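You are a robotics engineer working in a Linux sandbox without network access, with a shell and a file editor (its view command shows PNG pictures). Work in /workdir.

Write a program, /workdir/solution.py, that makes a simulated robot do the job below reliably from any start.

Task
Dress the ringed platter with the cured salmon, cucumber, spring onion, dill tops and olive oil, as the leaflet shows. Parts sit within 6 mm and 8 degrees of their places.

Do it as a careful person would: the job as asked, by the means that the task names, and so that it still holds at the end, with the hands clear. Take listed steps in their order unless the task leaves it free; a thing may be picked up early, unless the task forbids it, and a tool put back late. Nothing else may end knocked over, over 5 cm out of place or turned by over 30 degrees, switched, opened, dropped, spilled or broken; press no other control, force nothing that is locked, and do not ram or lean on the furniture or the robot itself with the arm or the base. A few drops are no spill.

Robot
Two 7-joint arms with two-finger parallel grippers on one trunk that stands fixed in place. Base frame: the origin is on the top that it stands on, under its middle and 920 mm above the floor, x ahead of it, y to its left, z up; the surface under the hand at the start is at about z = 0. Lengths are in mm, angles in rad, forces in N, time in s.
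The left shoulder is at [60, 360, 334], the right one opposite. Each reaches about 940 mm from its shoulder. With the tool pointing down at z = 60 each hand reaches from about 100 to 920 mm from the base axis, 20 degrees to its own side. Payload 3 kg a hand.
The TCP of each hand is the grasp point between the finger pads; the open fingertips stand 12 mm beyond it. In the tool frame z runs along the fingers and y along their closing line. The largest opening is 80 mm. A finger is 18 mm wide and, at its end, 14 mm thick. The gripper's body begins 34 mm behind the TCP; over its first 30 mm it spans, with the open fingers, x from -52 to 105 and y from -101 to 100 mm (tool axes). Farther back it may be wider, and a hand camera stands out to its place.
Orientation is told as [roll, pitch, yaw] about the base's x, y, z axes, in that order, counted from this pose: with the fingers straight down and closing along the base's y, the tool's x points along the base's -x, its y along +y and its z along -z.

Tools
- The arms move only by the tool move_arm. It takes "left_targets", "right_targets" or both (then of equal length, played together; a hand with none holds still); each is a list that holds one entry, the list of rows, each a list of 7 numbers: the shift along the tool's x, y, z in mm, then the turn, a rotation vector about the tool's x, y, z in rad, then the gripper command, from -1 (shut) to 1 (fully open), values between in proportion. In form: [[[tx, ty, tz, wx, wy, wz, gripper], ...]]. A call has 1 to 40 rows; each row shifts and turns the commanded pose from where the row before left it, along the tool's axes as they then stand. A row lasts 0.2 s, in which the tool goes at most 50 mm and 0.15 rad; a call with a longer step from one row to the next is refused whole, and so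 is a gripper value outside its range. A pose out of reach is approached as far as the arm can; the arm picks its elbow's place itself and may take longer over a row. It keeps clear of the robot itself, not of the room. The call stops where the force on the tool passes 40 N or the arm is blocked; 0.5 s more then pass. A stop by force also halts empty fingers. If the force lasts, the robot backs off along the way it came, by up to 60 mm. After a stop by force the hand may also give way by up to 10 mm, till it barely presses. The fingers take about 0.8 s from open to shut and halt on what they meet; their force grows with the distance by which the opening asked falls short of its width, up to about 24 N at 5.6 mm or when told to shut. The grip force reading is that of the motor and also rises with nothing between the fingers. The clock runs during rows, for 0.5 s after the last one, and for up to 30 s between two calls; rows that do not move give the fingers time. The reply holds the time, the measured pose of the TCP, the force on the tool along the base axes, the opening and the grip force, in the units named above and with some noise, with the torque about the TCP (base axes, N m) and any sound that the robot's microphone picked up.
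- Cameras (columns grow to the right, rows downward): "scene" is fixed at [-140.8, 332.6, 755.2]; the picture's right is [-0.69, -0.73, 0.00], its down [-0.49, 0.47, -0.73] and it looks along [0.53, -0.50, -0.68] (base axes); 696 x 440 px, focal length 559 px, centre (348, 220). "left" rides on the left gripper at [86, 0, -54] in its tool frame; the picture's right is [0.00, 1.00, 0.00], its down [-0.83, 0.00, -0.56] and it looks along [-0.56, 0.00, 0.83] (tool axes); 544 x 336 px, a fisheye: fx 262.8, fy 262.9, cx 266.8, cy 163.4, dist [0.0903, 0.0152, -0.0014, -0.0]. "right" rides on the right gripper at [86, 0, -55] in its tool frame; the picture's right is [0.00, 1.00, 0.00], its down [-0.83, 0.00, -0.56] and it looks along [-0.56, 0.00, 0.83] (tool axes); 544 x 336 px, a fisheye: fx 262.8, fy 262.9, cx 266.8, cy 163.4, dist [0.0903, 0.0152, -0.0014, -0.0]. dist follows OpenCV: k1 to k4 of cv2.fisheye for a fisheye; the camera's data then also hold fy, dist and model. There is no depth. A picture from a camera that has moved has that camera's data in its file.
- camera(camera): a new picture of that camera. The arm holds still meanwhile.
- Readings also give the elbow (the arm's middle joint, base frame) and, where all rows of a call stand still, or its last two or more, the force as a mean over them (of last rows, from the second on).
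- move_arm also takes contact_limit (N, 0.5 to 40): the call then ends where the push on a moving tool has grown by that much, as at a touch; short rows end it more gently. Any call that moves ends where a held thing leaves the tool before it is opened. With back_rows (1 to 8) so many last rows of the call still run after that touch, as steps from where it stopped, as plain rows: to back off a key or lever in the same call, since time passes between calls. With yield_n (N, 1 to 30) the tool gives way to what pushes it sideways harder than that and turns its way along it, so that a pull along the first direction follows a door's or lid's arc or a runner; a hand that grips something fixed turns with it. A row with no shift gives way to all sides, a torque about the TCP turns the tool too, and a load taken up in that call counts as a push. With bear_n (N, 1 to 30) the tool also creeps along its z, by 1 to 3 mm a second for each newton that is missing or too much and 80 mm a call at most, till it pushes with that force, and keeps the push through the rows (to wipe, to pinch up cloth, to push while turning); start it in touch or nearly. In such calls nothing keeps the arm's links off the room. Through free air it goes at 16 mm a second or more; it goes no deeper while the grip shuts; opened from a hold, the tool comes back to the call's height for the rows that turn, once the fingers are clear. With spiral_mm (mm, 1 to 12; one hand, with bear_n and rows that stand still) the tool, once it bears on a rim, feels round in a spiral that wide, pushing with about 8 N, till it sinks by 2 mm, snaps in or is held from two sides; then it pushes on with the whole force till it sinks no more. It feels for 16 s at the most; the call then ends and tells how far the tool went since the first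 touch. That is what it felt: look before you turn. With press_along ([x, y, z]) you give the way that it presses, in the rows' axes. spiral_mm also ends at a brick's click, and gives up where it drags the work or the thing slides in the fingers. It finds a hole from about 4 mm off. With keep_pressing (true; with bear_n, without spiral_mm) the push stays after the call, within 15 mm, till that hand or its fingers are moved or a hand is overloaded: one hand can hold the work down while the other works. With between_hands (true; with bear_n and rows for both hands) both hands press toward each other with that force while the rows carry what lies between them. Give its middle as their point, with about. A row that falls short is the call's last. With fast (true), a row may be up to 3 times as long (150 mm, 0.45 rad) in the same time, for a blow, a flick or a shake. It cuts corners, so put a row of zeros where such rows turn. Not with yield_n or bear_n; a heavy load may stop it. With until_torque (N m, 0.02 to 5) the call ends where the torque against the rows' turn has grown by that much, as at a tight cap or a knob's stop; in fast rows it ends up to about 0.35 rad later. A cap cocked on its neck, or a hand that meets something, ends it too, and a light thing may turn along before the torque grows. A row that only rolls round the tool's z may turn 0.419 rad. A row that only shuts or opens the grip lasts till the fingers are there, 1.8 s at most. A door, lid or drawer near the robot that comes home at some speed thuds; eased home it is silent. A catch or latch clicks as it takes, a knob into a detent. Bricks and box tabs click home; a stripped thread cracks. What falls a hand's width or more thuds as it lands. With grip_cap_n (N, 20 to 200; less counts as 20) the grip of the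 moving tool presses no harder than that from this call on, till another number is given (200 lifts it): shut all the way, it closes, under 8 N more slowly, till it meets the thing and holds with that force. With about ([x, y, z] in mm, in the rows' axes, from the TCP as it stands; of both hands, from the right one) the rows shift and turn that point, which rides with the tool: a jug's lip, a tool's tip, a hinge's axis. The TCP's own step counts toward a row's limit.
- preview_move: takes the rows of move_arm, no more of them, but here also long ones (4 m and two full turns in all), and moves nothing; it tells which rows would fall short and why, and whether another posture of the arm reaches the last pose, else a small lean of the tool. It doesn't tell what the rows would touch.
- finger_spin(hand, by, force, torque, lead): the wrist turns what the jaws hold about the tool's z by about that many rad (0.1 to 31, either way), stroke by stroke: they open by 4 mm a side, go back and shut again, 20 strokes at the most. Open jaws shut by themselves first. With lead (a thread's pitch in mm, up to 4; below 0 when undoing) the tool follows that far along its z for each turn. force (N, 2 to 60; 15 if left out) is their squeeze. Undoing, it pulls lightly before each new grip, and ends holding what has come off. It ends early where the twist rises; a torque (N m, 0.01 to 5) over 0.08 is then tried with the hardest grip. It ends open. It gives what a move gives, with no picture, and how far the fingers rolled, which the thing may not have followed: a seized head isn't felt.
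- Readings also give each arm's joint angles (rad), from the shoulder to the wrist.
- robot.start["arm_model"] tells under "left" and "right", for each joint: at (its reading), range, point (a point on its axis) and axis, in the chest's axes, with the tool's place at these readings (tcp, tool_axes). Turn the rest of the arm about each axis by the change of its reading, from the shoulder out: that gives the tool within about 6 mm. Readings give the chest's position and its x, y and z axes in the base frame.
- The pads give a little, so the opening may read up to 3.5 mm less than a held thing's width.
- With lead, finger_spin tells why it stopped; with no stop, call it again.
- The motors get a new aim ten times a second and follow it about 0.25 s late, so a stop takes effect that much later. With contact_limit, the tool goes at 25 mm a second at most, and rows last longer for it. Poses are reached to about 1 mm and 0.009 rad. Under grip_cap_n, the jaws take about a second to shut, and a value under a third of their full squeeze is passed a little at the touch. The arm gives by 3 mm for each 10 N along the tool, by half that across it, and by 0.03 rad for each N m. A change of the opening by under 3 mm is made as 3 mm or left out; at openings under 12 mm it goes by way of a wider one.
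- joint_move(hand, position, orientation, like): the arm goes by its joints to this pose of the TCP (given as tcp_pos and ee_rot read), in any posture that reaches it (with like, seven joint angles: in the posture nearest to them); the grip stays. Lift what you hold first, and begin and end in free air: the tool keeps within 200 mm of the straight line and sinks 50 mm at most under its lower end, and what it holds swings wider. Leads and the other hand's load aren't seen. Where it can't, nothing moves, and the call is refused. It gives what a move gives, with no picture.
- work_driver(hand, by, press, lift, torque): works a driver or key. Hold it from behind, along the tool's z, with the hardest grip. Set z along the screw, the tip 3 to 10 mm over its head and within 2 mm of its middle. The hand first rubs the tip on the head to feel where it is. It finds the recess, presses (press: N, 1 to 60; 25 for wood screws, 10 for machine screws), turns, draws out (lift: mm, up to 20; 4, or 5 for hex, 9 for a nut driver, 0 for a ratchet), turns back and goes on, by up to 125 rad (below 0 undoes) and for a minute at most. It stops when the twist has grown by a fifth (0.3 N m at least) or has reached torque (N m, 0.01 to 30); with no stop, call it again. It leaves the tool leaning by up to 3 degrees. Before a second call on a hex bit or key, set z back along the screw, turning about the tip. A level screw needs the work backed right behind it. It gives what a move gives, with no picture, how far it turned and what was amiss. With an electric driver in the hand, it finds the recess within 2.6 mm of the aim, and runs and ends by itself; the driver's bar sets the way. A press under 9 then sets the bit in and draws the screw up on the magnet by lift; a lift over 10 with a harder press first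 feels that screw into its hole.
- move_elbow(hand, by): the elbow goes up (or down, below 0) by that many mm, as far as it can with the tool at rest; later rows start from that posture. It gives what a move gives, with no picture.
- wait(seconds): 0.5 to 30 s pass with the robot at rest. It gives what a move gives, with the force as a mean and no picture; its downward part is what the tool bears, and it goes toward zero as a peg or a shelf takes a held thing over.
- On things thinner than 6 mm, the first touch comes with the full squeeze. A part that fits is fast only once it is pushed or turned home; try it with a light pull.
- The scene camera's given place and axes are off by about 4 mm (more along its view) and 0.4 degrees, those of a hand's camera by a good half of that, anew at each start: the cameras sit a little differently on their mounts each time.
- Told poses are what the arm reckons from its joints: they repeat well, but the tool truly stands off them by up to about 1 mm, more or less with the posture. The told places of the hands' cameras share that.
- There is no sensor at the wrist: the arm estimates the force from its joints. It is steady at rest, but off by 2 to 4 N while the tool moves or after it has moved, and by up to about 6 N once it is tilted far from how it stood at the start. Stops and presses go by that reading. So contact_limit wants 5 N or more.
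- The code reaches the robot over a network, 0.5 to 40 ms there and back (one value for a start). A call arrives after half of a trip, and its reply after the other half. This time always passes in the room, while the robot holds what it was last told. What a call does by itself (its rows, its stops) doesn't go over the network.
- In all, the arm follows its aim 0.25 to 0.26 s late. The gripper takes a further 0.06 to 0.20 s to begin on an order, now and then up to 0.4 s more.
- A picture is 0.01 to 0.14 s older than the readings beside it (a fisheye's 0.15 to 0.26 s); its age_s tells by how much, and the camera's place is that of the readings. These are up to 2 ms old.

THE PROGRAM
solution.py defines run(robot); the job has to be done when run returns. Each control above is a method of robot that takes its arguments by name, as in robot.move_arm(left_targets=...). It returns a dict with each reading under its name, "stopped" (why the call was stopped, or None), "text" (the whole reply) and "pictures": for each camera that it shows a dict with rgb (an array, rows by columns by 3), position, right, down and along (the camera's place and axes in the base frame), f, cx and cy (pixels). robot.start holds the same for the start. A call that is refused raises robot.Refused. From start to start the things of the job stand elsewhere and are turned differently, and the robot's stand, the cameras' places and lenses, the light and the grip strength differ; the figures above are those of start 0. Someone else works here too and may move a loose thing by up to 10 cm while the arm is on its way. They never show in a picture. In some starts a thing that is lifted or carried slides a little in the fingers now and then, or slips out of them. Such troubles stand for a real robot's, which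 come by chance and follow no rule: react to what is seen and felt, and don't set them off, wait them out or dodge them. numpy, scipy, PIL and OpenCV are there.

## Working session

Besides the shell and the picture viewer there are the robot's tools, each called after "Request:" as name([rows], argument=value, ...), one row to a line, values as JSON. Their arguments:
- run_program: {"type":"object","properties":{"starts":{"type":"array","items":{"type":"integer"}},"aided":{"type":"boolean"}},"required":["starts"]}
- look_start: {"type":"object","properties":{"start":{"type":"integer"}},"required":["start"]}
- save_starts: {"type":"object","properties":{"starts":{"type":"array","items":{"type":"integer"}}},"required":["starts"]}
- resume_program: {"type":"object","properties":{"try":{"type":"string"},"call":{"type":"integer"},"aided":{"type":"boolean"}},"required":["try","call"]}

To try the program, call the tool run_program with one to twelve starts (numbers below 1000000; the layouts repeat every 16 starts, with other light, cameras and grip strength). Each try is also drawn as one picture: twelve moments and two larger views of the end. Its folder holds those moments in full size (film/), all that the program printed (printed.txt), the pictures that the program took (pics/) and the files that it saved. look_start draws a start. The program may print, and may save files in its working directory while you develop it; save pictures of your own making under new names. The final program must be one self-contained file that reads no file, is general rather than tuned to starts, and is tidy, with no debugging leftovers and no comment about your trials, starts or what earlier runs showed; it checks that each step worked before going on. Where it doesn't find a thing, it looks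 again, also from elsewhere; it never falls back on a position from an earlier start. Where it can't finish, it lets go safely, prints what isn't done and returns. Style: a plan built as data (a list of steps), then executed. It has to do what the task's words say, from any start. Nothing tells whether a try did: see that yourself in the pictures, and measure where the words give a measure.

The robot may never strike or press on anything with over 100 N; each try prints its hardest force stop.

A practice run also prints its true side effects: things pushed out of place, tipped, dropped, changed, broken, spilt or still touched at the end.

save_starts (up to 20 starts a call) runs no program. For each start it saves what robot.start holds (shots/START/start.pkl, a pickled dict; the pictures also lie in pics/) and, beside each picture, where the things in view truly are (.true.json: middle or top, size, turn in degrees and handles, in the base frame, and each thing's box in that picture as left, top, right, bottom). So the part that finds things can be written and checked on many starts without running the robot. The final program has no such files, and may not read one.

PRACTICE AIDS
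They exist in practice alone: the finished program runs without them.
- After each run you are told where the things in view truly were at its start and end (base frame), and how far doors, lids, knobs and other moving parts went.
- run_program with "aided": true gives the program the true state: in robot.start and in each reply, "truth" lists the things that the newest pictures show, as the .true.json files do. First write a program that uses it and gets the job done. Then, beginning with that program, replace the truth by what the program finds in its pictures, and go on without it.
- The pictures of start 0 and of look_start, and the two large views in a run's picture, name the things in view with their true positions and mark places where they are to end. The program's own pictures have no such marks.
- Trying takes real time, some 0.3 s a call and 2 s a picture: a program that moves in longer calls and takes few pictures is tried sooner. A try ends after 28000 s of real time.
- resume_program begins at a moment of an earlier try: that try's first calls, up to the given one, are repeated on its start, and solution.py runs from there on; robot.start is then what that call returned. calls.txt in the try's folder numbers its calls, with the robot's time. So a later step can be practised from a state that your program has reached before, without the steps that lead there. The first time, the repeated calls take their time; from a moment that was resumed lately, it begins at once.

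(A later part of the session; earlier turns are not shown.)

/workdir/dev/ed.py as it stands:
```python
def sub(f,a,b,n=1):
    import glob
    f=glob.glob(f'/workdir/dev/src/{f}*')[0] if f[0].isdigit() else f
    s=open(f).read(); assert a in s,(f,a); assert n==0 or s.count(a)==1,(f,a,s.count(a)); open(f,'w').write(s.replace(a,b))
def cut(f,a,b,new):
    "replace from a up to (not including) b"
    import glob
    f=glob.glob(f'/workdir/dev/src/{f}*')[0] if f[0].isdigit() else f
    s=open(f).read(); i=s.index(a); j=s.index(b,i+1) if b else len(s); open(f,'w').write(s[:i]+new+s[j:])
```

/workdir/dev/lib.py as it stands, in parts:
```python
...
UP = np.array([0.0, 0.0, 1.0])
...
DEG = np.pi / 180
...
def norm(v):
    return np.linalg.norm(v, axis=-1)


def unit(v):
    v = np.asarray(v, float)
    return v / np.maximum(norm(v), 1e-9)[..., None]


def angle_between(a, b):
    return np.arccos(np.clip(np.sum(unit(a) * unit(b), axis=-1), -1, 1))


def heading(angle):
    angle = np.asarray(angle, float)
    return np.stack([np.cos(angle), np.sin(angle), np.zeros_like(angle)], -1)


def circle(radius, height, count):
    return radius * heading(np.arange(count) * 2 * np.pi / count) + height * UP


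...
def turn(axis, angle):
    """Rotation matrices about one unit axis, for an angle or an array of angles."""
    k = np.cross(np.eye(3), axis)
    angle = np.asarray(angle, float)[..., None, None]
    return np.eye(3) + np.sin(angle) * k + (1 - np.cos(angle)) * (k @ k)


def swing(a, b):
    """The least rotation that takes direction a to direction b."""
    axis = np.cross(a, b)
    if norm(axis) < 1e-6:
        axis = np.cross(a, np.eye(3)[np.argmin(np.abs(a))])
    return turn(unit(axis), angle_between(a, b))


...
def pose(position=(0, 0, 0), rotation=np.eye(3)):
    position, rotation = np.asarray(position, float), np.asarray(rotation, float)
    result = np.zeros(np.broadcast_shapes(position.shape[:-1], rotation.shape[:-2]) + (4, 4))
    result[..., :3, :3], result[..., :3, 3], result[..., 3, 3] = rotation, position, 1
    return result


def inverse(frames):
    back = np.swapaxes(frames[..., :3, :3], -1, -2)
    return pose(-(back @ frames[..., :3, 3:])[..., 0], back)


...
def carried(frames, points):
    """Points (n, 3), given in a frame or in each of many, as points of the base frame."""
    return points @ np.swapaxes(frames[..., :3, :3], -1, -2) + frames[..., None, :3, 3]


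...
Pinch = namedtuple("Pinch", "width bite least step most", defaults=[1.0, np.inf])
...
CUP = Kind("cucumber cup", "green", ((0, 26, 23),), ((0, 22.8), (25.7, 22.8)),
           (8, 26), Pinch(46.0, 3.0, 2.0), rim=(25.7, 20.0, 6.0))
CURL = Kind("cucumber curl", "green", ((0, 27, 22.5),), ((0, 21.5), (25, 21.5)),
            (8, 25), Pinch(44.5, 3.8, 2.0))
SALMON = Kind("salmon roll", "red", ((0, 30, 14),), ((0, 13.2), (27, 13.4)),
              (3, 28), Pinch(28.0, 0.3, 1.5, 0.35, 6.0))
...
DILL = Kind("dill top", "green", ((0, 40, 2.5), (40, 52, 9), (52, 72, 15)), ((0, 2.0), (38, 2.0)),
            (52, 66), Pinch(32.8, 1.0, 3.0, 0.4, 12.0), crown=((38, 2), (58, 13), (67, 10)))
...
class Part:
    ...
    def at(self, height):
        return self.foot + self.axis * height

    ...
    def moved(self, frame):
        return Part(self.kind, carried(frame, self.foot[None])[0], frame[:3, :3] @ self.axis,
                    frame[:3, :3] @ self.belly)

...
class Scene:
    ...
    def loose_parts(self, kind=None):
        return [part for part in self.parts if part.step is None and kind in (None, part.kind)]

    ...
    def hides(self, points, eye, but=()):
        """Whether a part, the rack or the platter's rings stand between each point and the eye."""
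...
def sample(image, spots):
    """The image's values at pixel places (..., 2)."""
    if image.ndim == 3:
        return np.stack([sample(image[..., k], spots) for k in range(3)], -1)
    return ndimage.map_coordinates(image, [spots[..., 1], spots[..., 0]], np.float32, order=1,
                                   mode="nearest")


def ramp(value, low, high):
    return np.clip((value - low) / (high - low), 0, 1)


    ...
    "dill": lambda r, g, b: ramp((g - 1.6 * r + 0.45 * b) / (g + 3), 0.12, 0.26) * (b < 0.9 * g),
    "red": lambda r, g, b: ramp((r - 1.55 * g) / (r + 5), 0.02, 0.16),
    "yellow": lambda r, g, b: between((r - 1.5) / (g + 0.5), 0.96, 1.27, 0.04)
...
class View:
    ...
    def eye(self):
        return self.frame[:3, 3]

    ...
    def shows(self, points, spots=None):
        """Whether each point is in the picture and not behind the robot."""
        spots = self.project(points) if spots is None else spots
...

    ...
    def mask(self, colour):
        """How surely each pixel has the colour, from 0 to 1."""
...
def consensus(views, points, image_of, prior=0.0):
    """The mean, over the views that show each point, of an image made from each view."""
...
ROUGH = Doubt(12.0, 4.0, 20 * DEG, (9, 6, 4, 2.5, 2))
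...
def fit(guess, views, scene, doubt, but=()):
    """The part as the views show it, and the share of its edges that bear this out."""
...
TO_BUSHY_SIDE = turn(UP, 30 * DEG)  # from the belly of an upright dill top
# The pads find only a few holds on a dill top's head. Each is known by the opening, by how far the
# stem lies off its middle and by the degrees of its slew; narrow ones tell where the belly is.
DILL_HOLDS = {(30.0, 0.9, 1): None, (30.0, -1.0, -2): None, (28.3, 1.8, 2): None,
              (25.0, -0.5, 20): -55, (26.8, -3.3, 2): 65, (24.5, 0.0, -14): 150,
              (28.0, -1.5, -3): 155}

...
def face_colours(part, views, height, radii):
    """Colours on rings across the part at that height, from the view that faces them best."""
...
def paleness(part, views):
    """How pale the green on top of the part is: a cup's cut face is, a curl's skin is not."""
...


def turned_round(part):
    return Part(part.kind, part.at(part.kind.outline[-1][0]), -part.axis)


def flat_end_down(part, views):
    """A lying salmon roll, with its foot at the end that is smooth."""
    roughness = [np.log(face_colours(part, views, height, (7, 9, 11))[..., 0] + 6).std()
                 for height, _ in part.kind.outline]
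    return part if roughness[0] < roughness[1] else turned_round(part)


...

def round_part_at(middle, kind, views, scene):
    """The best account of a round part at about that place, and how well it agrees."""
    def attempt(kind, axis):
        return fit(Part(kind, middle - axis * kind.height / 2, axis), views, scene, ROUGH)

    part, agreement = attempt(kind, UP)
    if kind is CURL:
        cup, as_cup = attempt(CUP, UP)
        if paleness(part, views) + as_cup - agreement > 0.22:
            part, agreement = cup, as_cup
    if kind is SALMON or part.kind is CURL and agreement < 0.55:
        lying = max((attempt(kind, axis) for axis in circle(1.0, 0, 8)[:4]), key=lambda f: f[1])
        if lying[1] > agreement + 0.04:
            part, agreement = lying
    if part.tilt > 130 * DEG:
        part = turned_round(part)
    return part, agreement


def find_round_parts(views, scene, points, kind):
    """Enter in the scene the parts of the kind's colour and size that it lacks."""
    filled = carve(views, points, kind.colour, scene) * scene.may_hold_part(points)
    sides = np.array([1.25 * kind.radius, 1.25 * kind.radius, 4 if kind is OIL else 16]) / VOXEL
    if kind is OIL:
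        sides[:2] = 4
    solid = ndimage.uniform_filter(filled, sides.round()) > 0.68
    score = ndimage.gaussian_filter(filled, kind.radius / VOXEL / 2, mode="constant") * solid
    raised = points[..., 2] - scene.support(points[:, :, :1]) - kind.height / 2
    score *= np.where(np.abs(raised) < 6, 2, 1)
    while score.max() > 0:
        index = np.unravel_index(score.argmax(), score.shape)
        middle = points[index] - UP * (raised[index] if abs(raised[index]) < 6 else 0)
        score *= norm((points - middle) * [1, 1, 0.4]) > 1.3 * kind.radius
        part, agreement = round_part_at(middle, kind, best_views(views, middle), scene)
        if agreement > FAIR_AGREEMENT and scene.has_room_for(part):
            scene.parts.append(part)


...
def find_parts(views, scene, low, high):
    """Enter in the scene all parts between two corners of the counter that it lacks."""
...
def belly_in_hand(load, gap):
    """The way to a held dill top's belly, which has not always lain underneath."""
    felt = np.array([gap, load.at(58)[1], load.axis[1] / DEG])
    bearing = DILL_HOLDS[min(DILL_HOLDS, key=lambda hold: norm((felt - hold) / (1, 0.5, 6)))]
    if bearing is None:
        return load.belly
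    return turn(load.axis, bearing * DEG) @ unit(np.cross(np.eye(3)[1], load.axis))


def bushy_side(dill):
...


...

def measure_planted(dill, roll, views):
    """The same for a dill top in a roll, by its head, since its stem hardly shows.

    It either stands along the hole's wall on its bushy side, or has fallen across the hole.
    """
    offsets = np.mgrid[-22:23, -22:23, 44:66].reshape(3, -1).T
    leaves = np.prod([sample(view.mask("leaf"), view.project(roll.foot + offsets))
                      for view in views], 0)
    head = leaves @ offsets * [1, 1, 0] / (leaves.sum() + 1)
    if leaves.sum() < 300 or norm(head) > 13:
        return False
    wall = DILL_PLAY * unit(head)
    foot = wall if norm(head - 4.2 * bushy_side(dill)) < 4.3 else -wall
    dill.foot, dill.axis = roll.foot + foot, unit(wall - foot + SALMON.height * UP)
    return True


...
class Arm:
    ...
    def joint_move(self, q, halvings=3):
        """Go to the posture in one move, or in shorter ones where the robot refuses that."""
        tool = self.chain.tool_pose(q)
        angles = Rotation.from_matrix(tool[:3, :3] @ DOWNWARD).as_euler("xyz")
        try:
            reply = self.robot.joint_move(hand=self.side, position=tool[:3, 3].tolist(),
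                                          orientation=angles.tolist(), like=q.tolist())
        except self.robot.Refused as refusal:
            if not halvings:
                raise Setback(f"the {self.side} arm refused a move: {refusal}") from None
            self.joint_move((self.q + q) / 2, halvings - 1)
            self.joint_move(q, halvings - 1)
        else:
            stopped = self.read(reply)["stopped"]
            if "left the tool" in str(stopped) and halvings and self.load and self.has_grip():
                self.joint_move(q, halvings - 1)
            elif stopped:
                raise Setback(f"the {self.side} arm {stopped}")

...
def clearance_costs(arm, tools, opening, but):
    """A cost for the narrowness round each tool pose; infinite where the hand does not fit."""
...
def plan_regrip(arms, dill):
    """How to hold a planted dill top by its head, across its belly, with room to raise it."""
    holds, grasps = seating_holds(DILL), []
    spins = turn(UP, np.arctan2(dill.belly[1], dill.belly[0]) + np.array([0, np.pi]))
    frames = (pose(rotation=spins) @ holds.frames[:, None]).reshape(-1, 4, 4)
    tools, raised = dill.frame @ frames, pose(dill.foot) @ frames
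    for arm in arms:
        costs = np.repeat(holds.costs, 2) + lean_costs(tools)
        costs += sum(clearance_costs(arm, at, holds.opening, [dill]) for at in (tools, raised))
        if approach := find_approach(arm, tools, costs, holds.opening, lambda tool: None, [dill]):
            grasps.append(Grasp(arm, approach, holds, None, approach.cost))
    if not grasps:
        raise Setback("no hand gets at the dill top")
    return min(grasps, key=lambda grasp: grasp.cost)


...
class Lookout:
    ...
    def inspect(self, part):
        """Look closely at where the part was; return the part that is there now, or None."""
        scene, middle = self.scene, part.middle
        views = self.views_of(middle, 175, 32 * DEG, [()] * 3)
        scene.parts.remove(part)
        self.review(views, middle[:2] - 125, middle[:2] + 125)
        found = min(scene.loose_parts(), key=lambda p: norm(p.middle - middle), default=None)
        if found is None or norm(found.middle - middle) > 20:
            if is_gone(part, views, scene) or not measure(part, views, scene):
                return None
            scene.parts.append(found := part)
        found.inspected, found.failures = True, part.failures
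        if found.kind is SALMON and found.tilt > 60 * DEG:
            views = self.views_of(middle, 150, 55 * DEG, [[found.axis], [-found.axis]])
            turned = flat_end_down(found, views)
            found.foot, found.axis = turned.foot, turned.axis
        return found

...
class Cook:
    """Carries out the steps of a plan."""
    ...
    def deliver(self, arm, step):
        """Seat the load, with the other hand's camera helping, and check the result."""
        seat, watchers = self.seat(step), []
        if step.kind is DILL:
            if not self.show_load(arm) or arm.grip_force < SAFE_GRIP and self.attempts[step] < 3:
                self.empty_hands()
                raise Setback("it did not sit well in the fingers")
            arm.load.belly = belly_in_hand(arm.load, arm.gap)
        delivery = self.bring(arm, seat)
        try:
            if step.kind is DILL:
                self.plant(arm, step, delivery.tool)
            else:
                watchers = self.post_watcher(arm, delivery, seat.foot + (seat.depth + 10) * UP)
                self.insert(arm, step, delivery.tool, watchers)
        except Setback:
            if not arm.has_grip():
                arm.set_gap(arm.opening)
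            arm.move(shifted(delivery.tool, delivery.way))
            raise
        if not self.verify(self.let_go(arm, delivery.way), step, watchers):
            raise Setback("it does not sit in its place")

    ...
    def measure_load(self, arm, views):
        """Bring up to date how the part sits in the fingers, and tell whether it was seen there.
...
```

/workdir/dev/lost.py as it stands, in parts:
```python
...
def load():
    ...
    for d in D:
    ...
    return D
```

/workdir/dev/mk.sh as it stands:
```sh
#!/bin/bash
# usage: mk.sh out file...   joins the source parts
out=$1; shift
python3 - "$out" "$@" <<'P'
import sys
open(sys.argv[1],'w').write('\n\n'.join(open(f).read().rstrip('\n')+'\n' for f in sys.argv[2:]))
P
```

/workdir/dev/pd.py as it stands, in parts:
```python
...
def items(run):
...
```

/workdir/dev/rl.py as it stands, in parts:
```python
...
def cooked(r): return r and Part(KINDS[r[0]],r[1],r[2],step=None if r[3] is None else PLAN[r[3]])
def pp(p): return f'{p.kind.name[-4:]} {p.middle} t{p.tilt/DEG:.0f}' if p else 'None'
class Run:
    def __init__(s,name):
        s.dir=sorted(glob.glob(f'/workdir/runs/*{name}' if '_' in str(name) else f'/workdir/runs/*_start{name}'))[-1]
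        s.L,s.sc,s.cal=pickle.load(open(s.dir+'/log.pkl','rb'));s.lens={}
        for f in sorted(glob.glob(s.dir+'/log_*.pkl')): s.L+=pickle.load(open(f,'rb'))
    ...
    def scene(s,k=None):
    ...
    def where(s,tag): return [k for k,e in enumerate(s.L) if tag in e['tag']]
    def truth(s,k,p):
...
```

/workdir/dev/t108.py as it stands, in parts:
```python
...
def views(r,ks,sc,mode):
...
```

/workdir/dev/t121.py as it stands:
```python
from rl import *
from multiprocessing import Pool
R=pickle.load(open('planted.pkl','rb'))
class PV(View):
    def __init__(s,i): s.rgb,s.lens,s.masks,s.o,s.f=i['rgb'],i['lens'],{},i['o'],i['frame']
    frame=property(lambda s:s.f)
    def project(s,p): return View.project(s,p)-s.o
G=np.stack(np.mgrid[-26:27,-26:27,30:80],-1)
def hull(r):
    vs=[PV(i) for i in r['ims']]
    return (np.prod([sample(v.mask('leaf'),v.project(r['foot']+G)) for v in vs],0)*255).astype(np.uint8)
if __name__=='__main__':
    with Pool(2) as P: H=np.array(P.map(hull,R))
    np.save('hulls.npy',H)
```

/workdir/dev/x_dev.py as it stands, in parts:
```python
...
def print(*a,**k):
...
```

```bash
cd /workdir/dev; rm -rf src_069; cp -r src src_069; cat ed.py; cat > e.py <<'E'
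from ed import *
P=[[1, 0, 42], [4, 1, 43], [-1, 0, 45], [1, -2, 45], [6, 2, 46], [-4, 3, 48], [-1, -4, 48], [12, 1, 52], [14, 1, 55], [-5, -7, 55], [2, -7, 55], [-4, 2, 56], [-5, -9, 57], [-7, -7, 57], [3, -9, 57], [7, -5, 57], [9, -1, 58], [-6, -11, 59], [-6, 1, 59], [-3, 2, 59], [2, 8, 60], [4, -12, 61], [9, -2, 61], [-10, -7, 61], [2, 1, 62], [0, -8, 62], [-4, 2, 63], [2, 9, 63], [0, 3, 63], [4, 2, 64], [5, -14, 64], [3, -4, 64], [7, -16, 64], [7, 10, 64], [-1, 9, 65], [2, 4, 65], [3, -14, 66], [2, -2, 67], [9, -17, 68], [6, 0, 68], [2, -13, 69], [2, 5, 69]]
P=[(0,0,z) for z in range(30,42,2)]+[(x-1,y,z) for x,y,z in P]
import textwrap
body='\n'.join('    '+l.replace('_',' ') for l in textwrap.wrap(', '.join(str(p).replace(' ','_') for p in P)+'])',96))
sub('54','''# The pads find only''','''# Points on the stem and on the boldest sprigs of a dill top, with x toward its bushy side.
SPRIGS = np.array([
'''+body+'''
# The pads find only''')
sub('40','''    "red": lambda''','''    "sprig": lambda r, g, b: np.log(g + 4) - 1.3 * np.log(r + 4) - 0.15 * np.log(b + 4),
    "red": lambda''')
cut('54','def measure_planted',None,'''def match_sprigs(dill, views):
    """Turn and tip a dill top about where it is, till its sprigs lie on streaks in the views."""
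    random = np.random.default_rng(0)
    head, sprigs = pose(dill.at(50), swing(UP, dill.axis)), SPRIGS - 50 * UP
    streaks = {view: view.mask("sprig") - cv2.GaussianBlur(view.mask("sprig"), (0, 0), 2.2)
               for view in views}

    def frames(changes):
        """The head, shifted along its three axes and turned about them."""
        x, y, z = (turn(axis, changes[..., 3 + k] * DEG) for k, axis in enumerate(np.eye(3)))
        return head @ pose(changes[..., :3], x @ y @ z)

    def climb(changes, spread, count):
        for _ in range(7):
            tries = changes + spread * random.normal(size=(count, *changes.shape))
            scores = consensus(views, carried(frames(tries), sprigs), streaks.get).mean(-1)
            best = np.take_along_axis(tries, np.argsort(-scores, 0)[:count // 10, :, None], 0)
            changes, spread = best.mean(0), (spread + best.std(0)) / 2
        return changes[[scores.max(0).argmax()]]

    spins = np.outer(np.arange(0, 360, 20), np.eye(6)[5])
    rough = climb(spins, np.array([1.2, 1.2, 0.7, 3.5, 3.5, 10]), 100)
    frame = frames(climb(rough, np.array([0.5, 0.5, 0.5, 1.5, 1.5, 2.5]), 300))[0]
    dill.axis, dill.belly = frame[:3, 2], frame[:3, :3] @ TO_BUSHY_SIDE[0]
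    dill.foot = frame[:3, 3] - 50 * dill.axis


def measure_planted(dill, roll, views):
    """Bring a dill top in a roll up to date, and tell whether the views show it there."""
    offsets = np.mgrid[-22:23, -22:23, 44:66].reshape(3, -1).T
    leaves = np.prod([sample(view.mask("leaf"), view.project(roll.foot + offsets))
                      for view in views], 0)
    head = leaves @ offsets / (leaves.sum() + 1)
    if leaves.sum() < 300 or norm(head[:2]) > 13:
        return False
    dill.foot, dill.axis = roll.foot, unit(head + 8 * UP)
    match_sprigs(dill, views)
    return True
''')
E
python3 e.py; ./mk.sh lib.py src/*.py; cat > t129.py <<'E'
from t121 import *
import time
PV.shows=lambda s,p,spots=None:np.ones(p.shape[:-1],bool)
I=[i for i,r in enumerate(R) if r['T']]
def one(i):
    r=R[i];d=Part(DILL,r['foot'],UP);ok=measure_planted(d,Part(SALMON,r['foot'],UP),[PV(j) for j in r['ims']]);y=r['T']['yaw']*DEG
    return ok,d.tilt/DEG,r['T']['tilt'],angle_between(bushy_side(d)*[1,1,0],heading(y))/DEG,*(d.middle+turn(UP,y)@[1.6,-2.45,0]-r['T']['centre']),norm((d.at(28)-r['foot'])[:2])
if __name__=='__main__':
    I=[i for i in I if R[i]['T']['tilt']<8 or i%3==0]
    with Pool(2) as Q: B=np.array(Q.map(one,I))
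    np.save('m.npy',B);print(len(B),'not ok',(B[:,0]==0).sum());B=B[B[:,0]>0]
    for k in range(1,10): print(k,(B[:,2]==k).sum(),np.percentile(B[B[:,2]==k,1],[0,5,50,95,100]))
    print('yaw',np.percentile(B[:,3],[50,95,99,100]),'pos',B[:,4:].mean(0),B[:,4:].std(0))
E
export OMP_NUM_THREADS=1; time python3 t129.py
cat > t130.py <<'E'
from rl import *
from multiprocessing import Pool
from types import SimpleNamespace as NS
def one(d):
    out=[]
    try: r=Run(d.split('/')[-1])
    except Exception: return out
    L=r.L
    for k,e in enumerate(L[:-1]):
        a=e['arms'][e['side']]
        if 'show_load' in e['tag'][-2:] and 'has_grip' not in e['tag'] and a['load'] and L[k+1]['side']!=e['side'] and e['truth']:
            vs=[r.view(k),r.view(k+1)];arm=NS(tool=a['tool'],load=cooked(a['load']));arm.load.belly=unit(np.cross([0,1,0],arm.load.axis))
            ok=Cook.measure_load(NS(scene=r.scene(k)),arm,vs);b0=arm.load.moved(a['tool']);arm.load.belly=belly_in_hand(arm.load,a['gap'])
            q=arm.load.moved(a['tool']);t=r.truth(k,q) or r.truth(k+1,q)
            if not t or not ok: continue
            m=replace(q);match_sprigs(m,vs);h=heading(t['yaw']*DEG)
            out.append((d.split('/')[-1],k,a['gap'],*(round(angle_between(h,bushy_side(p)*[1,1,0])/DEG) for p in (b0,q,m)),*(m.at(50)-q.at(50)).round(1),round(angle_between(m.axis,q.axis)/DEG,1)))
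    return out
D=[d for d in sorted(glob.glob('/workdir/runs/*')) if d.split('/')[-1][:3]>='052']
with Pool(2) as P: R=sum(P.map(one,D),[])
A=np.array([r[3:] for r in R]);print(len(R),(A[:,:3]>25).sum(0),np.median(A,0),A.std(0))
for r in R:
    if max(r[3:6])>25: print(*r)
E
time python3 t130.py | head -60
```

```text
def sub(f,a,b,n=1):
    import glob
    f=glob.glob(f'/workdir/dev/src/{f}*')[0] if f[0].isdigit() else f
    s=open(f).read(); assert a in s,(f,a); assert n==0 or s.count(a)==1,(f,a,s.count(a)); open(f,'w').write(s.replace(a,b))
def cut(f,a,b,new):
    "replace from a up to (not including) b"
    import glob
    f=glob.glob(f'/workdir/dev/src/{f}*')[0] if f[0].isdigit() else f
    s=open(f).read(); i=s.index(a); j=s.index(b,i+1) if b else len(s); open(f,'w').write(s[:i]+new+s[j:])
504 not ok 0
1 29 [0.1 0.5 1.2 2.4 2.6]
2 66 [0.8 1.2 1.9 2.9 3.4]
3 68 [1.4 1.9 2.8 4.  5.3]
4 56 [2.8 3.  3.7 4.8 5.3]
5 40 [3.7 4.1 4.7 6.1 7. ]
6 50 [3.3 5.1 6.  6.9 7.2]
7 58 [5.9 6.3 7.2 8.1 8.5]
8 51 [6.6 7.1 8.  8.9 9.3]
9 86 [1.8 7.8 8.7 9.5 9.8]
yaw [ 1.   3.   4.4 12.7] pos [0.2 0.  0.3 2.4] [0.5 0.5 0.4 0.7]
330 [59 30 32] [ 1.   1.   1.   0.1 -0.1 -0.3  1.6] [53.6 43.8 25.4  0.5  0.5  0.5  1.3]
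057_start153 177 25.6 59 5 6 0.4 -0.3 -0.9 3.6
057_start157 233 29.4 0 0 58 -1.4 -0.8 -0.8 2.5
057_start161 201 29.8 1 1 70 -0.7 -1.1 -0.3 5.4
057_start167 210 28.1 0 0 45 -0.1 0.2 -0.6 2.1
057_start167 228 30.0 178 178 1 -0.4 0.6 -0.5 2.3
058_start169 240 24.0 53 5 1 -0.2 0.7 -0.3 1.6
058_start170 213 29.4 0 0 42 -0.9 0.7 -0.9 5.7
058_start172 193 29.3 0 0 42 -0.1 0.1 -1.6 1.8
058_start183 198 25.5 148 2 5 -0.3 0.0 0.4 1.6
059_start175 190 29.8 164 164 136 1.5 -1.8 -0.1 7.6
059_start175 296 28.5 155 0 158 -0.1 -0.3 -0.4 2.1
059_start175 322 28.5 155 0 7 0.5 -0.0 -0.5 1.4
059_start176 199 29.6 172 172 47 -0.1 0.3 0.3 2.8
059_start176 235 30.0 168 168 22 0.3 -0.1 -0.4 1.1
059_start176 261 24.3 59 6 3 -0.3 0.3 -0.9 2.1
059_start177 240 26.2 67 2 5 0.6 -0.2 -0.8 1.8
059_start178 213 29.4 166 11 61 0.1 0.0 -0.6 1.9
059_start179 181 30.0 171 171 3 0.5 -0.5 -0.9 1.9
059_start179 213 30.0 173 173 4 0.4 -1.4 -0.4 3.3
059_start179 229 30.0 0 0 73 0.5 0.4 -0.3 1.9
059_start179 245 27.0 152 3 175 1.8 -1.6 -1.4 6.1
059_start179 307 26.6 67 2 1 -0.1 0.0 -0.8 1.0
059_start180 188 30.1 164 164 0 0.7 -0.3 -1.4 1.4
059_start180 240 30.4 174 174 1 1.2 -1.3 0.3 5.1
059_start181 181 29.6 165 165 2 0.7 -0.7 -0.3 2.1
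059_start181 213 29.8 165 165 27 0.9 0.1 0.9 3.5
059_start182 187 29.7 173 173 52 0.7 -0.3 0.9 1.0
059_start182 219 29.4 174 174 51 1.0 -0.5 -0.1 1.7
059_start182 251 29.7 178 178 15 -0.4 -0.4 -0.2 2.3
059_start182 267 29.1 167 167 13 0.6 0.8 -0.8 5.0
059_start184 226 30.0 177 177 11 0.1 -0.5 -0.8 0.8
059_start185 186 32.4 65 65 6 -0.8 -0.1 -0.1 2.5
059_start185 202 22.4 86 18 11 -1.0 -1.6 -1.9 3.1
059_start185 232 26.7 153 2 116 0.0 0.7 -0.9 1.8
059_start185 248 28.3 20 20 150 -0.6 0.0 -1.7 2.4
059_start185 275 28.3 155 0 6 0.5 -0.1 0.3 1.5
059_start185 291 25.4 149 1 3 -0.1 0.8 -0.6 2.8
059_start185 324 24.2 138 71 75 -0.2 -1.1 -1.8 7.2
059_start185 332 24.2 138 12 41 -0.6 -1.0 -0.5 2.8
059_start185 385 28.5 155 155 87 0.4 -1.1 -1.5 2.1
059_start186 209 23.9 168 1 81 0.8 -1.1 -0.2 4.0
059_start186 261 24.5 151 0 72 -0.2 -0.9 -0.1 1.0
059_start186 281 28.6 124 124 0 0.1 0.2 -0.1 1.3
059_start186 313 29.9 128 128 3 -0.7 0.2 -0.5 4.1
059_start186 329 28.4 52 103 1 -0.4 0.5 -0.2 1.5
059_start186 345 28.1 58 97 1 -0.4 0.8 1.1 1.5
059_start186 362 27.7 113 113 15 0.2 -0.1 -0.8 3.9
059_start186 404 29.0 163 163 5 -0.3 0.1 0.3 5.9
059_start186 410 29.5 161 161 3 -0.5 -0.1 0.5 2.6
059_start186 426 30.1 167 167 83 0.3 -0.8 0.6 1.3
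059_start187 193 29.9 170 170 3 0.8 0.4 -0.2 1.9
059_start187 267 28.2 155 0 5 0.9 -0.8 0.3 5.0
059_start187 283 23.8 35 100 130 -0.0 0.2 -0.5 5.8
059_start187 300 24.1 147 3 1 0.2 -0.9 -0.5 3.0
059_start187 331 28.2 155 0 7 1.0 -0.7 0.3 5.3
060_start191 226 29.5 1 1 40 -0.2 0.5 -0.2 2.4
060_start198 216 29.9 0 0 49 -0.7 1.1 -0.7 4.5
061_start205 169 28.7 1 1 36 0.4 0.4 -1.2 1.4
062_start207 254 29.9 1 1 26 0.8 -0.6 -0.6 3.9
real	0m46.291s
user	1m11.858s
sys	0m19.258s

real	0m52.470s
user	1m24.267s
sys	0m5.847s
```

```bash
cd /workdir/dev; cat > t131.py <<'E'
from rl import *
from multiprocessing import Pool
from types import SimpleNamespace as NS
def one(d):
    out=[]
    try: r=Run(d.split('/')[-1])
    except Exception: return out
    L=r.L
    for k,e in enumerate(L[:-1]):
        a=e['arms'][e['side']]
        if 'show_load' in e['tag'][-2:] and 'has_grip' not in e['tag'] and a['load'] and L[k+1]['side']!=e['side'] and e['truth']:
            g=max(j for j in range(k) if L[j]['tag'][-1]=='grip')
            if not all('inspect' in L[j]['tag'] for j in range(g-3,g)): continue
            vs=[r.view(k),r.view(k+1)];arm=NS(tool=a['tool'],load=cooked(a['load']))
            ok=Cook.measure_load(NS(scene=r.scene(k)),arm,vs);q=arm.load.moved(a['tool']);t=r.truth(k,q) or r.truth(k+1,q)
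            if not t or not ok: continue
            iv=[r.view(j) for j in range(g-3,g)]
            p=min(r.scene(g).loose_parts(DILL),key=lambda p:angle_between(p.middle-iv[0].eye,iv[0].told[:3,2]));p.belly=unit(p.axis*p.axis[2]-UP)
            m=replace(p);match_sprigs(m,iv);h=heading(t['yaw']*DEG);F=a['tool']@inverse(L[g]['tool'])
            arm.load.belly=p.moved(inverse(L[g]['tool'])).belly;arm.load.belly=belly_in_hand(arm.load,a['gap']);q=arm.load.moved(a['tool'])
            out.append((d.split('/')[-1],k,a['gap'],round(p.tilt/DEG),*(round(angle_between(h,bushy_side(p)*[1,1,0])/DEG) for p in (p.moved(F),q,m.moved(F))),round(norm(m.at(50)-p.at(50)),1),round((m.at(50)-p.at(50))@p.axis,1),round(angle_between(m.axis,p.axis)/DEG,1)))
    return out
D=[d for d in sorted(glob.glob('/workdir/runs/*')) if d.split('/')[-1][:3]>='052']
with Pool(2) as P: R=sum(P.map(one,D),[])
A=np.array([r[4:] for r in R]);print(len(R),(A[:,:3]>25).sum(0),np.median(A,0),A.std(0))
for r in R:
    if r[6]>20 or max(r[4:7])>25 and r[0][:3]!='059': print(*r)
E
export OMP_NUM_THREADS=1; time python3 t131.py | head -50
```

```text
multiprocessing.pool.RemoteTraceback: 
"""
Traceback (most recent call last):
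  File "/workdir/dev/t131.py", line 12, in one
    g=max(j for j in range(k) if L[j]['tag'][-1]=='grip')
ValueError: max() iterable argument is empty
"""

The above exception was the direct cause of the following exception:

Traceback (most recent call last):
  File "/workdir/dev/t131.py", line 24, in <module>
    with Pool(2) as P: R=sum(P.map(one,D),[])
                             ~~~~~^^^^^^^
ValueError: max() iterable argument is empty

real	0m32.962s
user	0m55.523s
sys	0m3.511s
```

```bash
cd /workdir/dev; sed -i "s/g=max(j for j in range(k) if L\[j\]\['tag'\]\[-1\]=='grip')/g=max([j for j in range(k) if L[j]['tag'][-1] in('grip','take')],default=3)/" t131.py; export OMP_NUM_THREADS=1; time python3 t131.py | head -50
```

```text
297 [27  4 10] [ 1.   1.   3.   1.5 -0.2  2.4] [33.2 14.  20.1  0.8  0.7  2. ]
057_start153 177 25.6 79 59 5 11 1.1 -0.4 3.1
058_start166 190 30.1 77 2 2 154 2.6 -1.6 0.8
058_start169 240 24.0 78 56 5 9 0.4 -0.1 1.1
058_start170 213 29.4 78 0 0 36 1.2 -0.5 6.9
058_start173 188 30.3 77 0 0 160 2.6 -0.4 4.7
058_start183 198 25.5 3 32 2 20 1.3 -0.1 2.5
060_start189 197 30.3 77 1 1 72 3.1 0.6 7.5
061_start205 205 30.1 77 1 1 34 1.8 -0.6 5.2
061_start214 254 30.5 77 1 1 42 2.7 -0.3 4.7
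061_start218 209 29.6 77 1 1 143 2.4 -1.6 3.6
063_start205 49 29.4 78 1 1 131 1.9 0.8 2.4
063_start209 49 30.8 78 1 1 66 2.8 -2.0 0.6
065_start203 53 30.4 79 1 1 161 2.8 -1.7 3.3
067_start249 186 25.2 78 58 4 8 0.1 -0.1 0.4
067_start249 213 29.7 78 125 125 0 0.3 0.1 1.2
067_start249 278 28.3 80 155 0 2 0.3 -0.1 1.3
067_start251 231 24.1 79 149 3 8 0.6 -0.4 0.8
067_start251 237 23.4 79 146 2 12 0.6 -0.4 0.8
067_start251 294 26.9 77 66 1 0 0.6 -0.4 1.4
067_start251 322 27.3 77 66 1 1 0.7 -0.4 0.6
068_start209 190 24.0 79 55 3 10 1.7 -1.4 3.9
068_start224 196 29.7 78 1 1 24 2.4 -0.5 1.5
068_start233 199 24.8 78 58 5 7 0.4 -0.3 0.9
068_start249 202 26.2 78 59 6 5 0.1 -0.0 0.8
real	1m3.782s
user	1m46.314s
sys	0m4.849s
```

```bash
cd /workdir/dev; grep -E "inspect +(curl|cup) \[.*\] t([4-9][0-9]|1[0-9][0-9])" ../runs/*/dev.txt | grep -v 069_start260 | cut -c1-150 | head -30; cat src/52_fit.py | sed -n 1,110p; python3 - <<'E'
from rl import *
R=pickle.load(open('heads.pkl','rb'));Y=np.array([r['yaw'] for r in R])-30
X=np.array([(r['gap'],r['sy'],r['ax'][1]/DEG) for r in R])
H=np.array([(*k,v or 0) for k,v in DILL_HOLDS.items()]);n=np.array([not r['run'].startswith('059') for r in R])
for w in ((1,.5,6),(.7,.5,6),(.5,.5,6),(.5,.6,5)):
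  g=H[norm((H[:,:3]-X[:,None])/w).argmin(1),3];e=np.abs((g-Y+180)%360-180);print(w,(e>30).sum(),(e[n]>30).sum(),H[norm((H[:,:3]-(28.2,-.3,-2))/w).argmin(),3])
for i in np.argsort(X[:,0]):
    if 27.4<X[i,0]<29.1: print(R[i]['run'][:3],((Y[i]+180)%360-180).round(),X[i],end=' | ')
E
```

```text
../runs/036_start81/dev.txt:   309 v55 inspect curl [185.1 151.1   6.2] t85 | err [-87.9  -7.9 -15.8] T0 n 16
# ---------------------------------------------------------------- measuring a part

# How far a guess may be off: sideways, in height, in tilt; and how far to search for edges.
Doubt = namedtuple("Doubt", "sideways height tilt reaches")
ROUGH = Doubt(12.0, 4.0, 20 * DEG, (9, 6, 4, 2.5, 2))
CLOSE = Doubt(4.0, 4.0, 12 * DEG, (5, 3, 2))
LEVEL = Doubt(8.0, 0.02, 0.02 * DEG, (5, 3, 2))
HELD = Doubt(3.0, 3.0, 6 * DEG, (7, 5, 3, 2))
SLID = Doubt(2.0, 2.0, 0.02 * DEG, (7, 5, 3, 2))
SOCKETED = Doubt(4.0, 0.02, 1 * DEG, (4, 2))
Edges = namedtuple("Edges", "points spots normals weights")


def silhouette(part, view):
    """Points of the part's frame that outline its colour in the view, and their pixel normals."""
    points = np.vstack([circle(radius, height, 40) for height, radius in part.kind.outline])
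    spots = view.project(carried(part.frame, points)).astype(np.float32)
    if part.kind is OIL:
        seen = [cv2.pointPolygonTest(spots[40:] if k < 40 else spots[:40], spot.tolist(), False) > 0
                for k, spot in enumerate(spots)]
        if sum(seen) < 8:
            return np.zeros((0, 3)), np.zeros((0, 2))
        points, spots = points[seen], spots[seen]
    hull = cv2.convexHull(spots, returnPoints=False)[:, 0]
    hull = np.r_[hull, hull[0]]
    way = np.r_[0, np.cumsum(norm(np.diff(spots[hull], axis=0)))]
    marks = np.linspace(0, way[-1], 72, endpoint=False)
    piece = np.searchsorted(way, marks, "right") - 1
    normals = unit(spots[hull[piece + 1]] - spots[hull[piece]])[:, ::-1] * [1, -1]
    points = np.stack([np.interp(marks, way, column) for column in points[hull].T], -1)
    real = points[:, 2] < (part.kind.outline[-1][0] - 0.1 if part.kind.slender else np.inf)
    return points[real], normals[real]


def colour_edges(part, view, reach):
    """Where the part's colour ends, searched across its expected outline."""
    points, normals = silhouette(part, view)
    spots = view.project(carried(part.frame, points))
    size = view.pixel_size(part.middle)
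    steps = np.arange(-int(2 * reach / size) - 8, int(2 * reach / size) + 9) / 2
    lines = spots[:, None] + steps[:, None] * normals[:, None]
    kernel = np.r_[np.ones(6), 0, -np.ones(6)] / 6

    def filtered(values, weights):
        return ndimage.correlate1d(values, weights, axis=1, mode="nearest")

    colours = sample(view.rgb, lines)
    if part.kind is ONION:  # its stalk fades from green to white
        contrast = norm(filtered(np.sqrt(colours / view.lens.white), kernel))
        fall = filtered(sample(view.mask("stalk"), lines), kernel.clip(0)) * np.tanh(4 * contrast)
    else:
        fall = filtered(sample(view.mask(part.kind.colour), lines), kernel)
    best = (fall * (1 - 0.5 * (steps / steps[-1]) ** 2)).argmax(1)
    change = norm(ndimage.gaussian_filter1d(colours, 1.2, axis=1, order=1))
    change = change ** 4 * np.exp(-((steps - steps[best, None] + 0.3) / 1.7) ** 2) + 1e-12
    spots = spots + ((change * steps).sum(1) / change.sum(1))[:, None] * normals
    return Edges(points, spots, normals, ramp(fall[np.arange(len(best)), best], 0.25, 0.6))


def rim_band(part, view, reach):
    """Where the bright rim on top of a cup or dish is seen."""
    height, radius, width = part.kind.rim
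    outward = circle(1.0, 0, 48)
    steps = np.arange(-reach - width, reach + width + 0.01, 0.25)
    lines = view.project(carried(part.frame, outward[:, None] * (radius + steps)[:, None]
                                 + height * UP))
    level = np.sqrt(sample(view.rgb, lines) @ ([0.0, 0.4, 0.6] / view.lens.white))
    rise = ndimage.gaussian_filter1d(level, 2.0, order=1, mode="nearest")
    half = round(2 * width)
    band = np.sqrt(np.maximum(rise[:, :-2 * half], 0) * np.maximum(-rise[:, 2 * half:], 0))
    band *= 1 - 0.5 * (steps[half:-half] / steps[half]) ** 2
    spots = lines[np.arange(len(lines)), half + band.argmax(1)]
    ring = lines[:, len(steps) // 2]
    along = unit(np.roll(ring, 1, 0) - np.roll(ring, -1, 0))
    return Edges(radius * outward + height * UP, spots, along[:, ::-1] * [1, -1],
                 ramp(band.max(1), 0.004, 0.015))


def seen_edges(part, view, scene, reach, but):
    """All edges of the part that nothing hides in the view."""
    found = [colour_edges(part, view, reach)]
    if part.kind.rim and angle_between(view.eye - part.at(part.kind.height), part.axis) < 62 * DEG:
        found.append(rim_band(part, view, reach))
    edges = Edges(*(np.concatenate(column) for column in zip(*found)))
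    points = carried(part.frame, edges.points)
    clear = view.shows(points) & view.shows(points, edges.spots)
    clear &= ~scene.hides(points, view.eye, but)
    if part.kind is DILL and part.tilt < 45 * DEG:
        clear &= ~scene.green_behind(points, view.eye, but)
    return Edges(*(column[clear] for column in edges))


def fit(guess, views, scene, doubt, but=()):
    """The part as the views show it, and the share of its edges that bear this out."""
    scales = np.array([doubt.sideways, doubt.sideways, doubt.height, doubt.tilt, doubt.tilt])
    across = guess.frame[:3, :2]

    def changed(values):
        change = values * scales
        spin = rotation_matrix(across @ change[3:])
        return pose(guess.middle + change[:3], spin) @ pose(-guess.middle)

    def misses(values, seen):
        frame = changed(values)
        return np.concatenate([((view.project(carried(frame, edges.points)) - edges.spots)
                                * edges.normals).sum(-1) / blur for view, edges, blur in seen])

    values = np.zeros(5)
    for reach in doubt.reaches:
        part, seen = guess.moved(changed(values)), []
(1, 0.5, 6) 33 4 0.0
(0.7, 0.5, 6) 32 4 155.0
(0.5, 0.5, 6) 33 4 155.0
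(0.5, 0.6, 5) 33 4 155.0
059 -113.0 [27.7  2.3  1.3] | 058 0.0 [28.1  1.3  1.3] | 059 58.0 [28.1 -2.1  1.6] | 059 -0.0 [28.1  1.3  1.3] | 057 0.0 [28.1  1.5  1.7] | 059 155.0 [28.2 -1.3 -1.6] | 059 155.0 [28.2 -1.4 -2. ] | 067 -1.0 [28.2  1.8  1.8] | 067 155.0 [28.3 -2.3 -1.1] | 059 155.0 [28.3 -1.3 -2.7] | 059 -20.0 [28.3  0.5  7.5] | 059 52.0 [28.4 -1.9  1.5] | 059 155.0 [28.5 -0.8 -2.1] | 059 155.0 [28.5 -0.8 -0.4] | 059 155.0 [28.5 -0.9 -1.1] | 059 -124.0 [28.6  2.1  0.6] | 061 -1.0 [28.7  0.6  1. ] | 065 -0.0 [28.9  1.8  2.9] | 059 51.0 [29.  -1.6 -1.6] | 059 163.0 [29.  -0.4  0.4] | 
```

```bash
cd /workdir/dev; cat > e.py <<'E'
from ed import *
sub('54','(28.0, -1.5, -3): 155','(28.3, -1.2, -2): 155')
sub('54','/ (1, 0.5, 6)','/ (0.7, 0.5, 6)')
sub('30','Pinch(46.0, 3.0, 2.0)','Pinch(46.0, 4.0, 2.0)')
sub('30','Pinch(44.5, 3.8, 2.0)','Pinch(44.5, 4.4, 2.0)')
sub('70','''        costs += sum(clearance_costs(arm, at, holds.opening, [dill]) for at in (tools, raised))
''','''        costs += 3 * ramp(norm(dill.foot - arm.chain.shoulder), 700, 850)
        costs += sum(clearance_costs(arm, at, holds.opening, [dill]) for at in (tools, raised))
''')
sub('54','''def turned_round(part):''','''def is_striped(part, views):
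    """Whether the skin of a lying part is peeled in stripes, as a cup's is."""
    upward = unit(UP - part.axis * part.axis[2]) * part.kind.radius
    wall = part.middle + turn(part.axis, np.arange(-60, 61, 5) * DEG) @ upward
    shade = np.log(consensus(views, wall, lambda view: view.rgb[..., 1]) + 4)
    return np.abs(shade[5:] - shade[:-5]).mean() > 0.25


def turned_round(part):''')
sub('54','''    """A lying salmon roll, with its foot at the end that is smooth."""
    roughness = [np.log(face_colours(part, views, height, (7, 9, 11))[..., 0] + 6).std()
''','''    """A lying salmon roll or cup, with its foot at the end that is smooth."""
    radii = part.kind.radius * np.array([0.5, 0.64, 0.79])
    roughness = [np.log(face_colours(part, views, height, radii)[..., 0] + 6).std()
''')
cut('54','def round_part_at','def find_round_parts','''def round_part_at(middle, kind, views, scene):
    """The best account of a round part at about that place, and how well it agrees."""
    def attempt(kind, axis):
        rise = (kind.radius - kind.height / 2) * (1 - axis[2]) * UP
        return fit(Part(kind, middle + rise - axis * kind.height / 2, axis), views, scene, ROUGH)

    part, agreement = attempt(kind, UP)
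    if kind is CURL:
        cup, as_cup = attempt(CUP, UP)
        if paleness(part, views) + as_cup - agreement > 0.22:
            part, agreement = cup, as_cup
    if kind is SALMON or kind is CURL and agreement < 0.55:
        lying = max((attempt(kind, axis) for axis in circle(1.0, 0, 8)[:4]), key=lambda f: f[1])
        if lying[1] > agreement + 0.04:
            part, agreement = lying
    if part.tilt > 130 * DEG:
        part = turned_round(part)
    if kind is CURL and part.tilt > 60 * DEG:
        part.kind = CUP if is_striped(part, views) else CURL
    return part, agreement


''')
sub('80','if found.kind is SALMON and found.tilt','if found.kind in (SALMON, CUP) and found.tilt')
E
python3 e.py; ./mk.sh lib.py src/*.py; cat > t132.py <<'E'
from rl import *
r=Run('069_start260')
o=lib.round_part_at
def w(m,k,v,s):
    p,a=o(m,k,v,s)
    if norm(m-(250,-20,20))<50:
        up=unit(UP - p.axis * p.axis[2]) * 23;wall = p.middle + turn(p.axis, np.arange(-60, 61, 5) * DEG) @ up;sh=np.log(consensus(v, wall, lambda view: view.rgb[..., 1]) + 4)
        print('   ',m,pp(p),p.axis,round(a,2),np.abs(sh[5:] - sh[:-5]).mean().round(2))
    return p,a
lib.round_part_at=w
for ks in (range(54,58),range(78,88),range(97,100),range(100,104)):
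    sc=r.scene(ks[0]);sc.parts=[p for p in sc.parts if norm(p.middle-(250,-20,20))>40];n=len(sc.parts);vs=[r.view(k) for k in ks]
    find_parts(vs,sc,(130,-140),(370,100));print([pp(p) for p in sc.parts[n:]])
p=sc.parts[-1];vs=[r.view(k) for k in (99,102)];print(flat_end_down(p,vs).axis,[np.log(face_colours(p, vs, h, (11.5,14.7,18.2))[..., 0] + 6).std() for h in (0,25.7)])
# walls of upright ones
for run in ('069_start260','069_start257','069_start263'):
  r=Run(run)
  for k in r.where('views_of_planted')[:3]:
    v=r.view(k);sc=r.scene(k)
    for p in sc.parts:
        if p.kind in (CUP,CURL):
            wall=p.at(15)+turn(UP,np.arange(-60,61,5)*DEG)@unit((v.eye-p.middle)*[1,1,0])*22
            if v.shows(wall).all() and not sc.hides(wall,v.eye,[p]).any():
                sh=np.log(consensus([v], wall, lambda view: view.rgb[..., 1]) + 4);print(p.kind.name[-4:],np.abs(sh[5:] - sh[:-5]).mean().round(2),end=';')
E
export OMP_NUM_THREADS=1; python3 t132.py
```

```text
    [242.  -20.   13.5]  cup [243.1 -17.8  25.2] t92 [ 1.  -0.1 -0. ] 0.6 0.64
[' cup [242.9 -17.5  22.8] t90']
    [242.  -20.   13.5]  cup [243.6 -18.2  24.5] t85 [ 1.  -0.1  0.1] 0.65 0.65
[' cup [243.  -17.7  22.8] t90']
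    [242.  -16.   13.5]  cup [243.4 -18.   25.6] t87 [ 1.  -0.1  0.1] 0.65 0.61
[' cup [242.5 -17.6  22.8] t90']
    [238.  -16.   13.5]  cup [243.3 -17.3  24.9] t86 [ 1.  -0.1  0.1] 0.67 0.47
[' cup [242.8 -17.   22.8] t90']
[-1.   0.1 -0. ] [np.float32(0.3219568), np.float32(0.28956226)]
 cup 0.56;curl 0.15;curl 0.14;curl 0.24;curl 0.28; cup 0.7; cup 0.57;curl 0.24; cup 0.62;curl 0.14;curl 0.15; cup 0.8;curl 0.27;curl 0.15; cup 0.62;curl 0.29; cup 0.64;curl 0.09;curl 0.19; cup 0.92;curl 0.29;curl 0.21; cup 0.49;curl 0.21;
```

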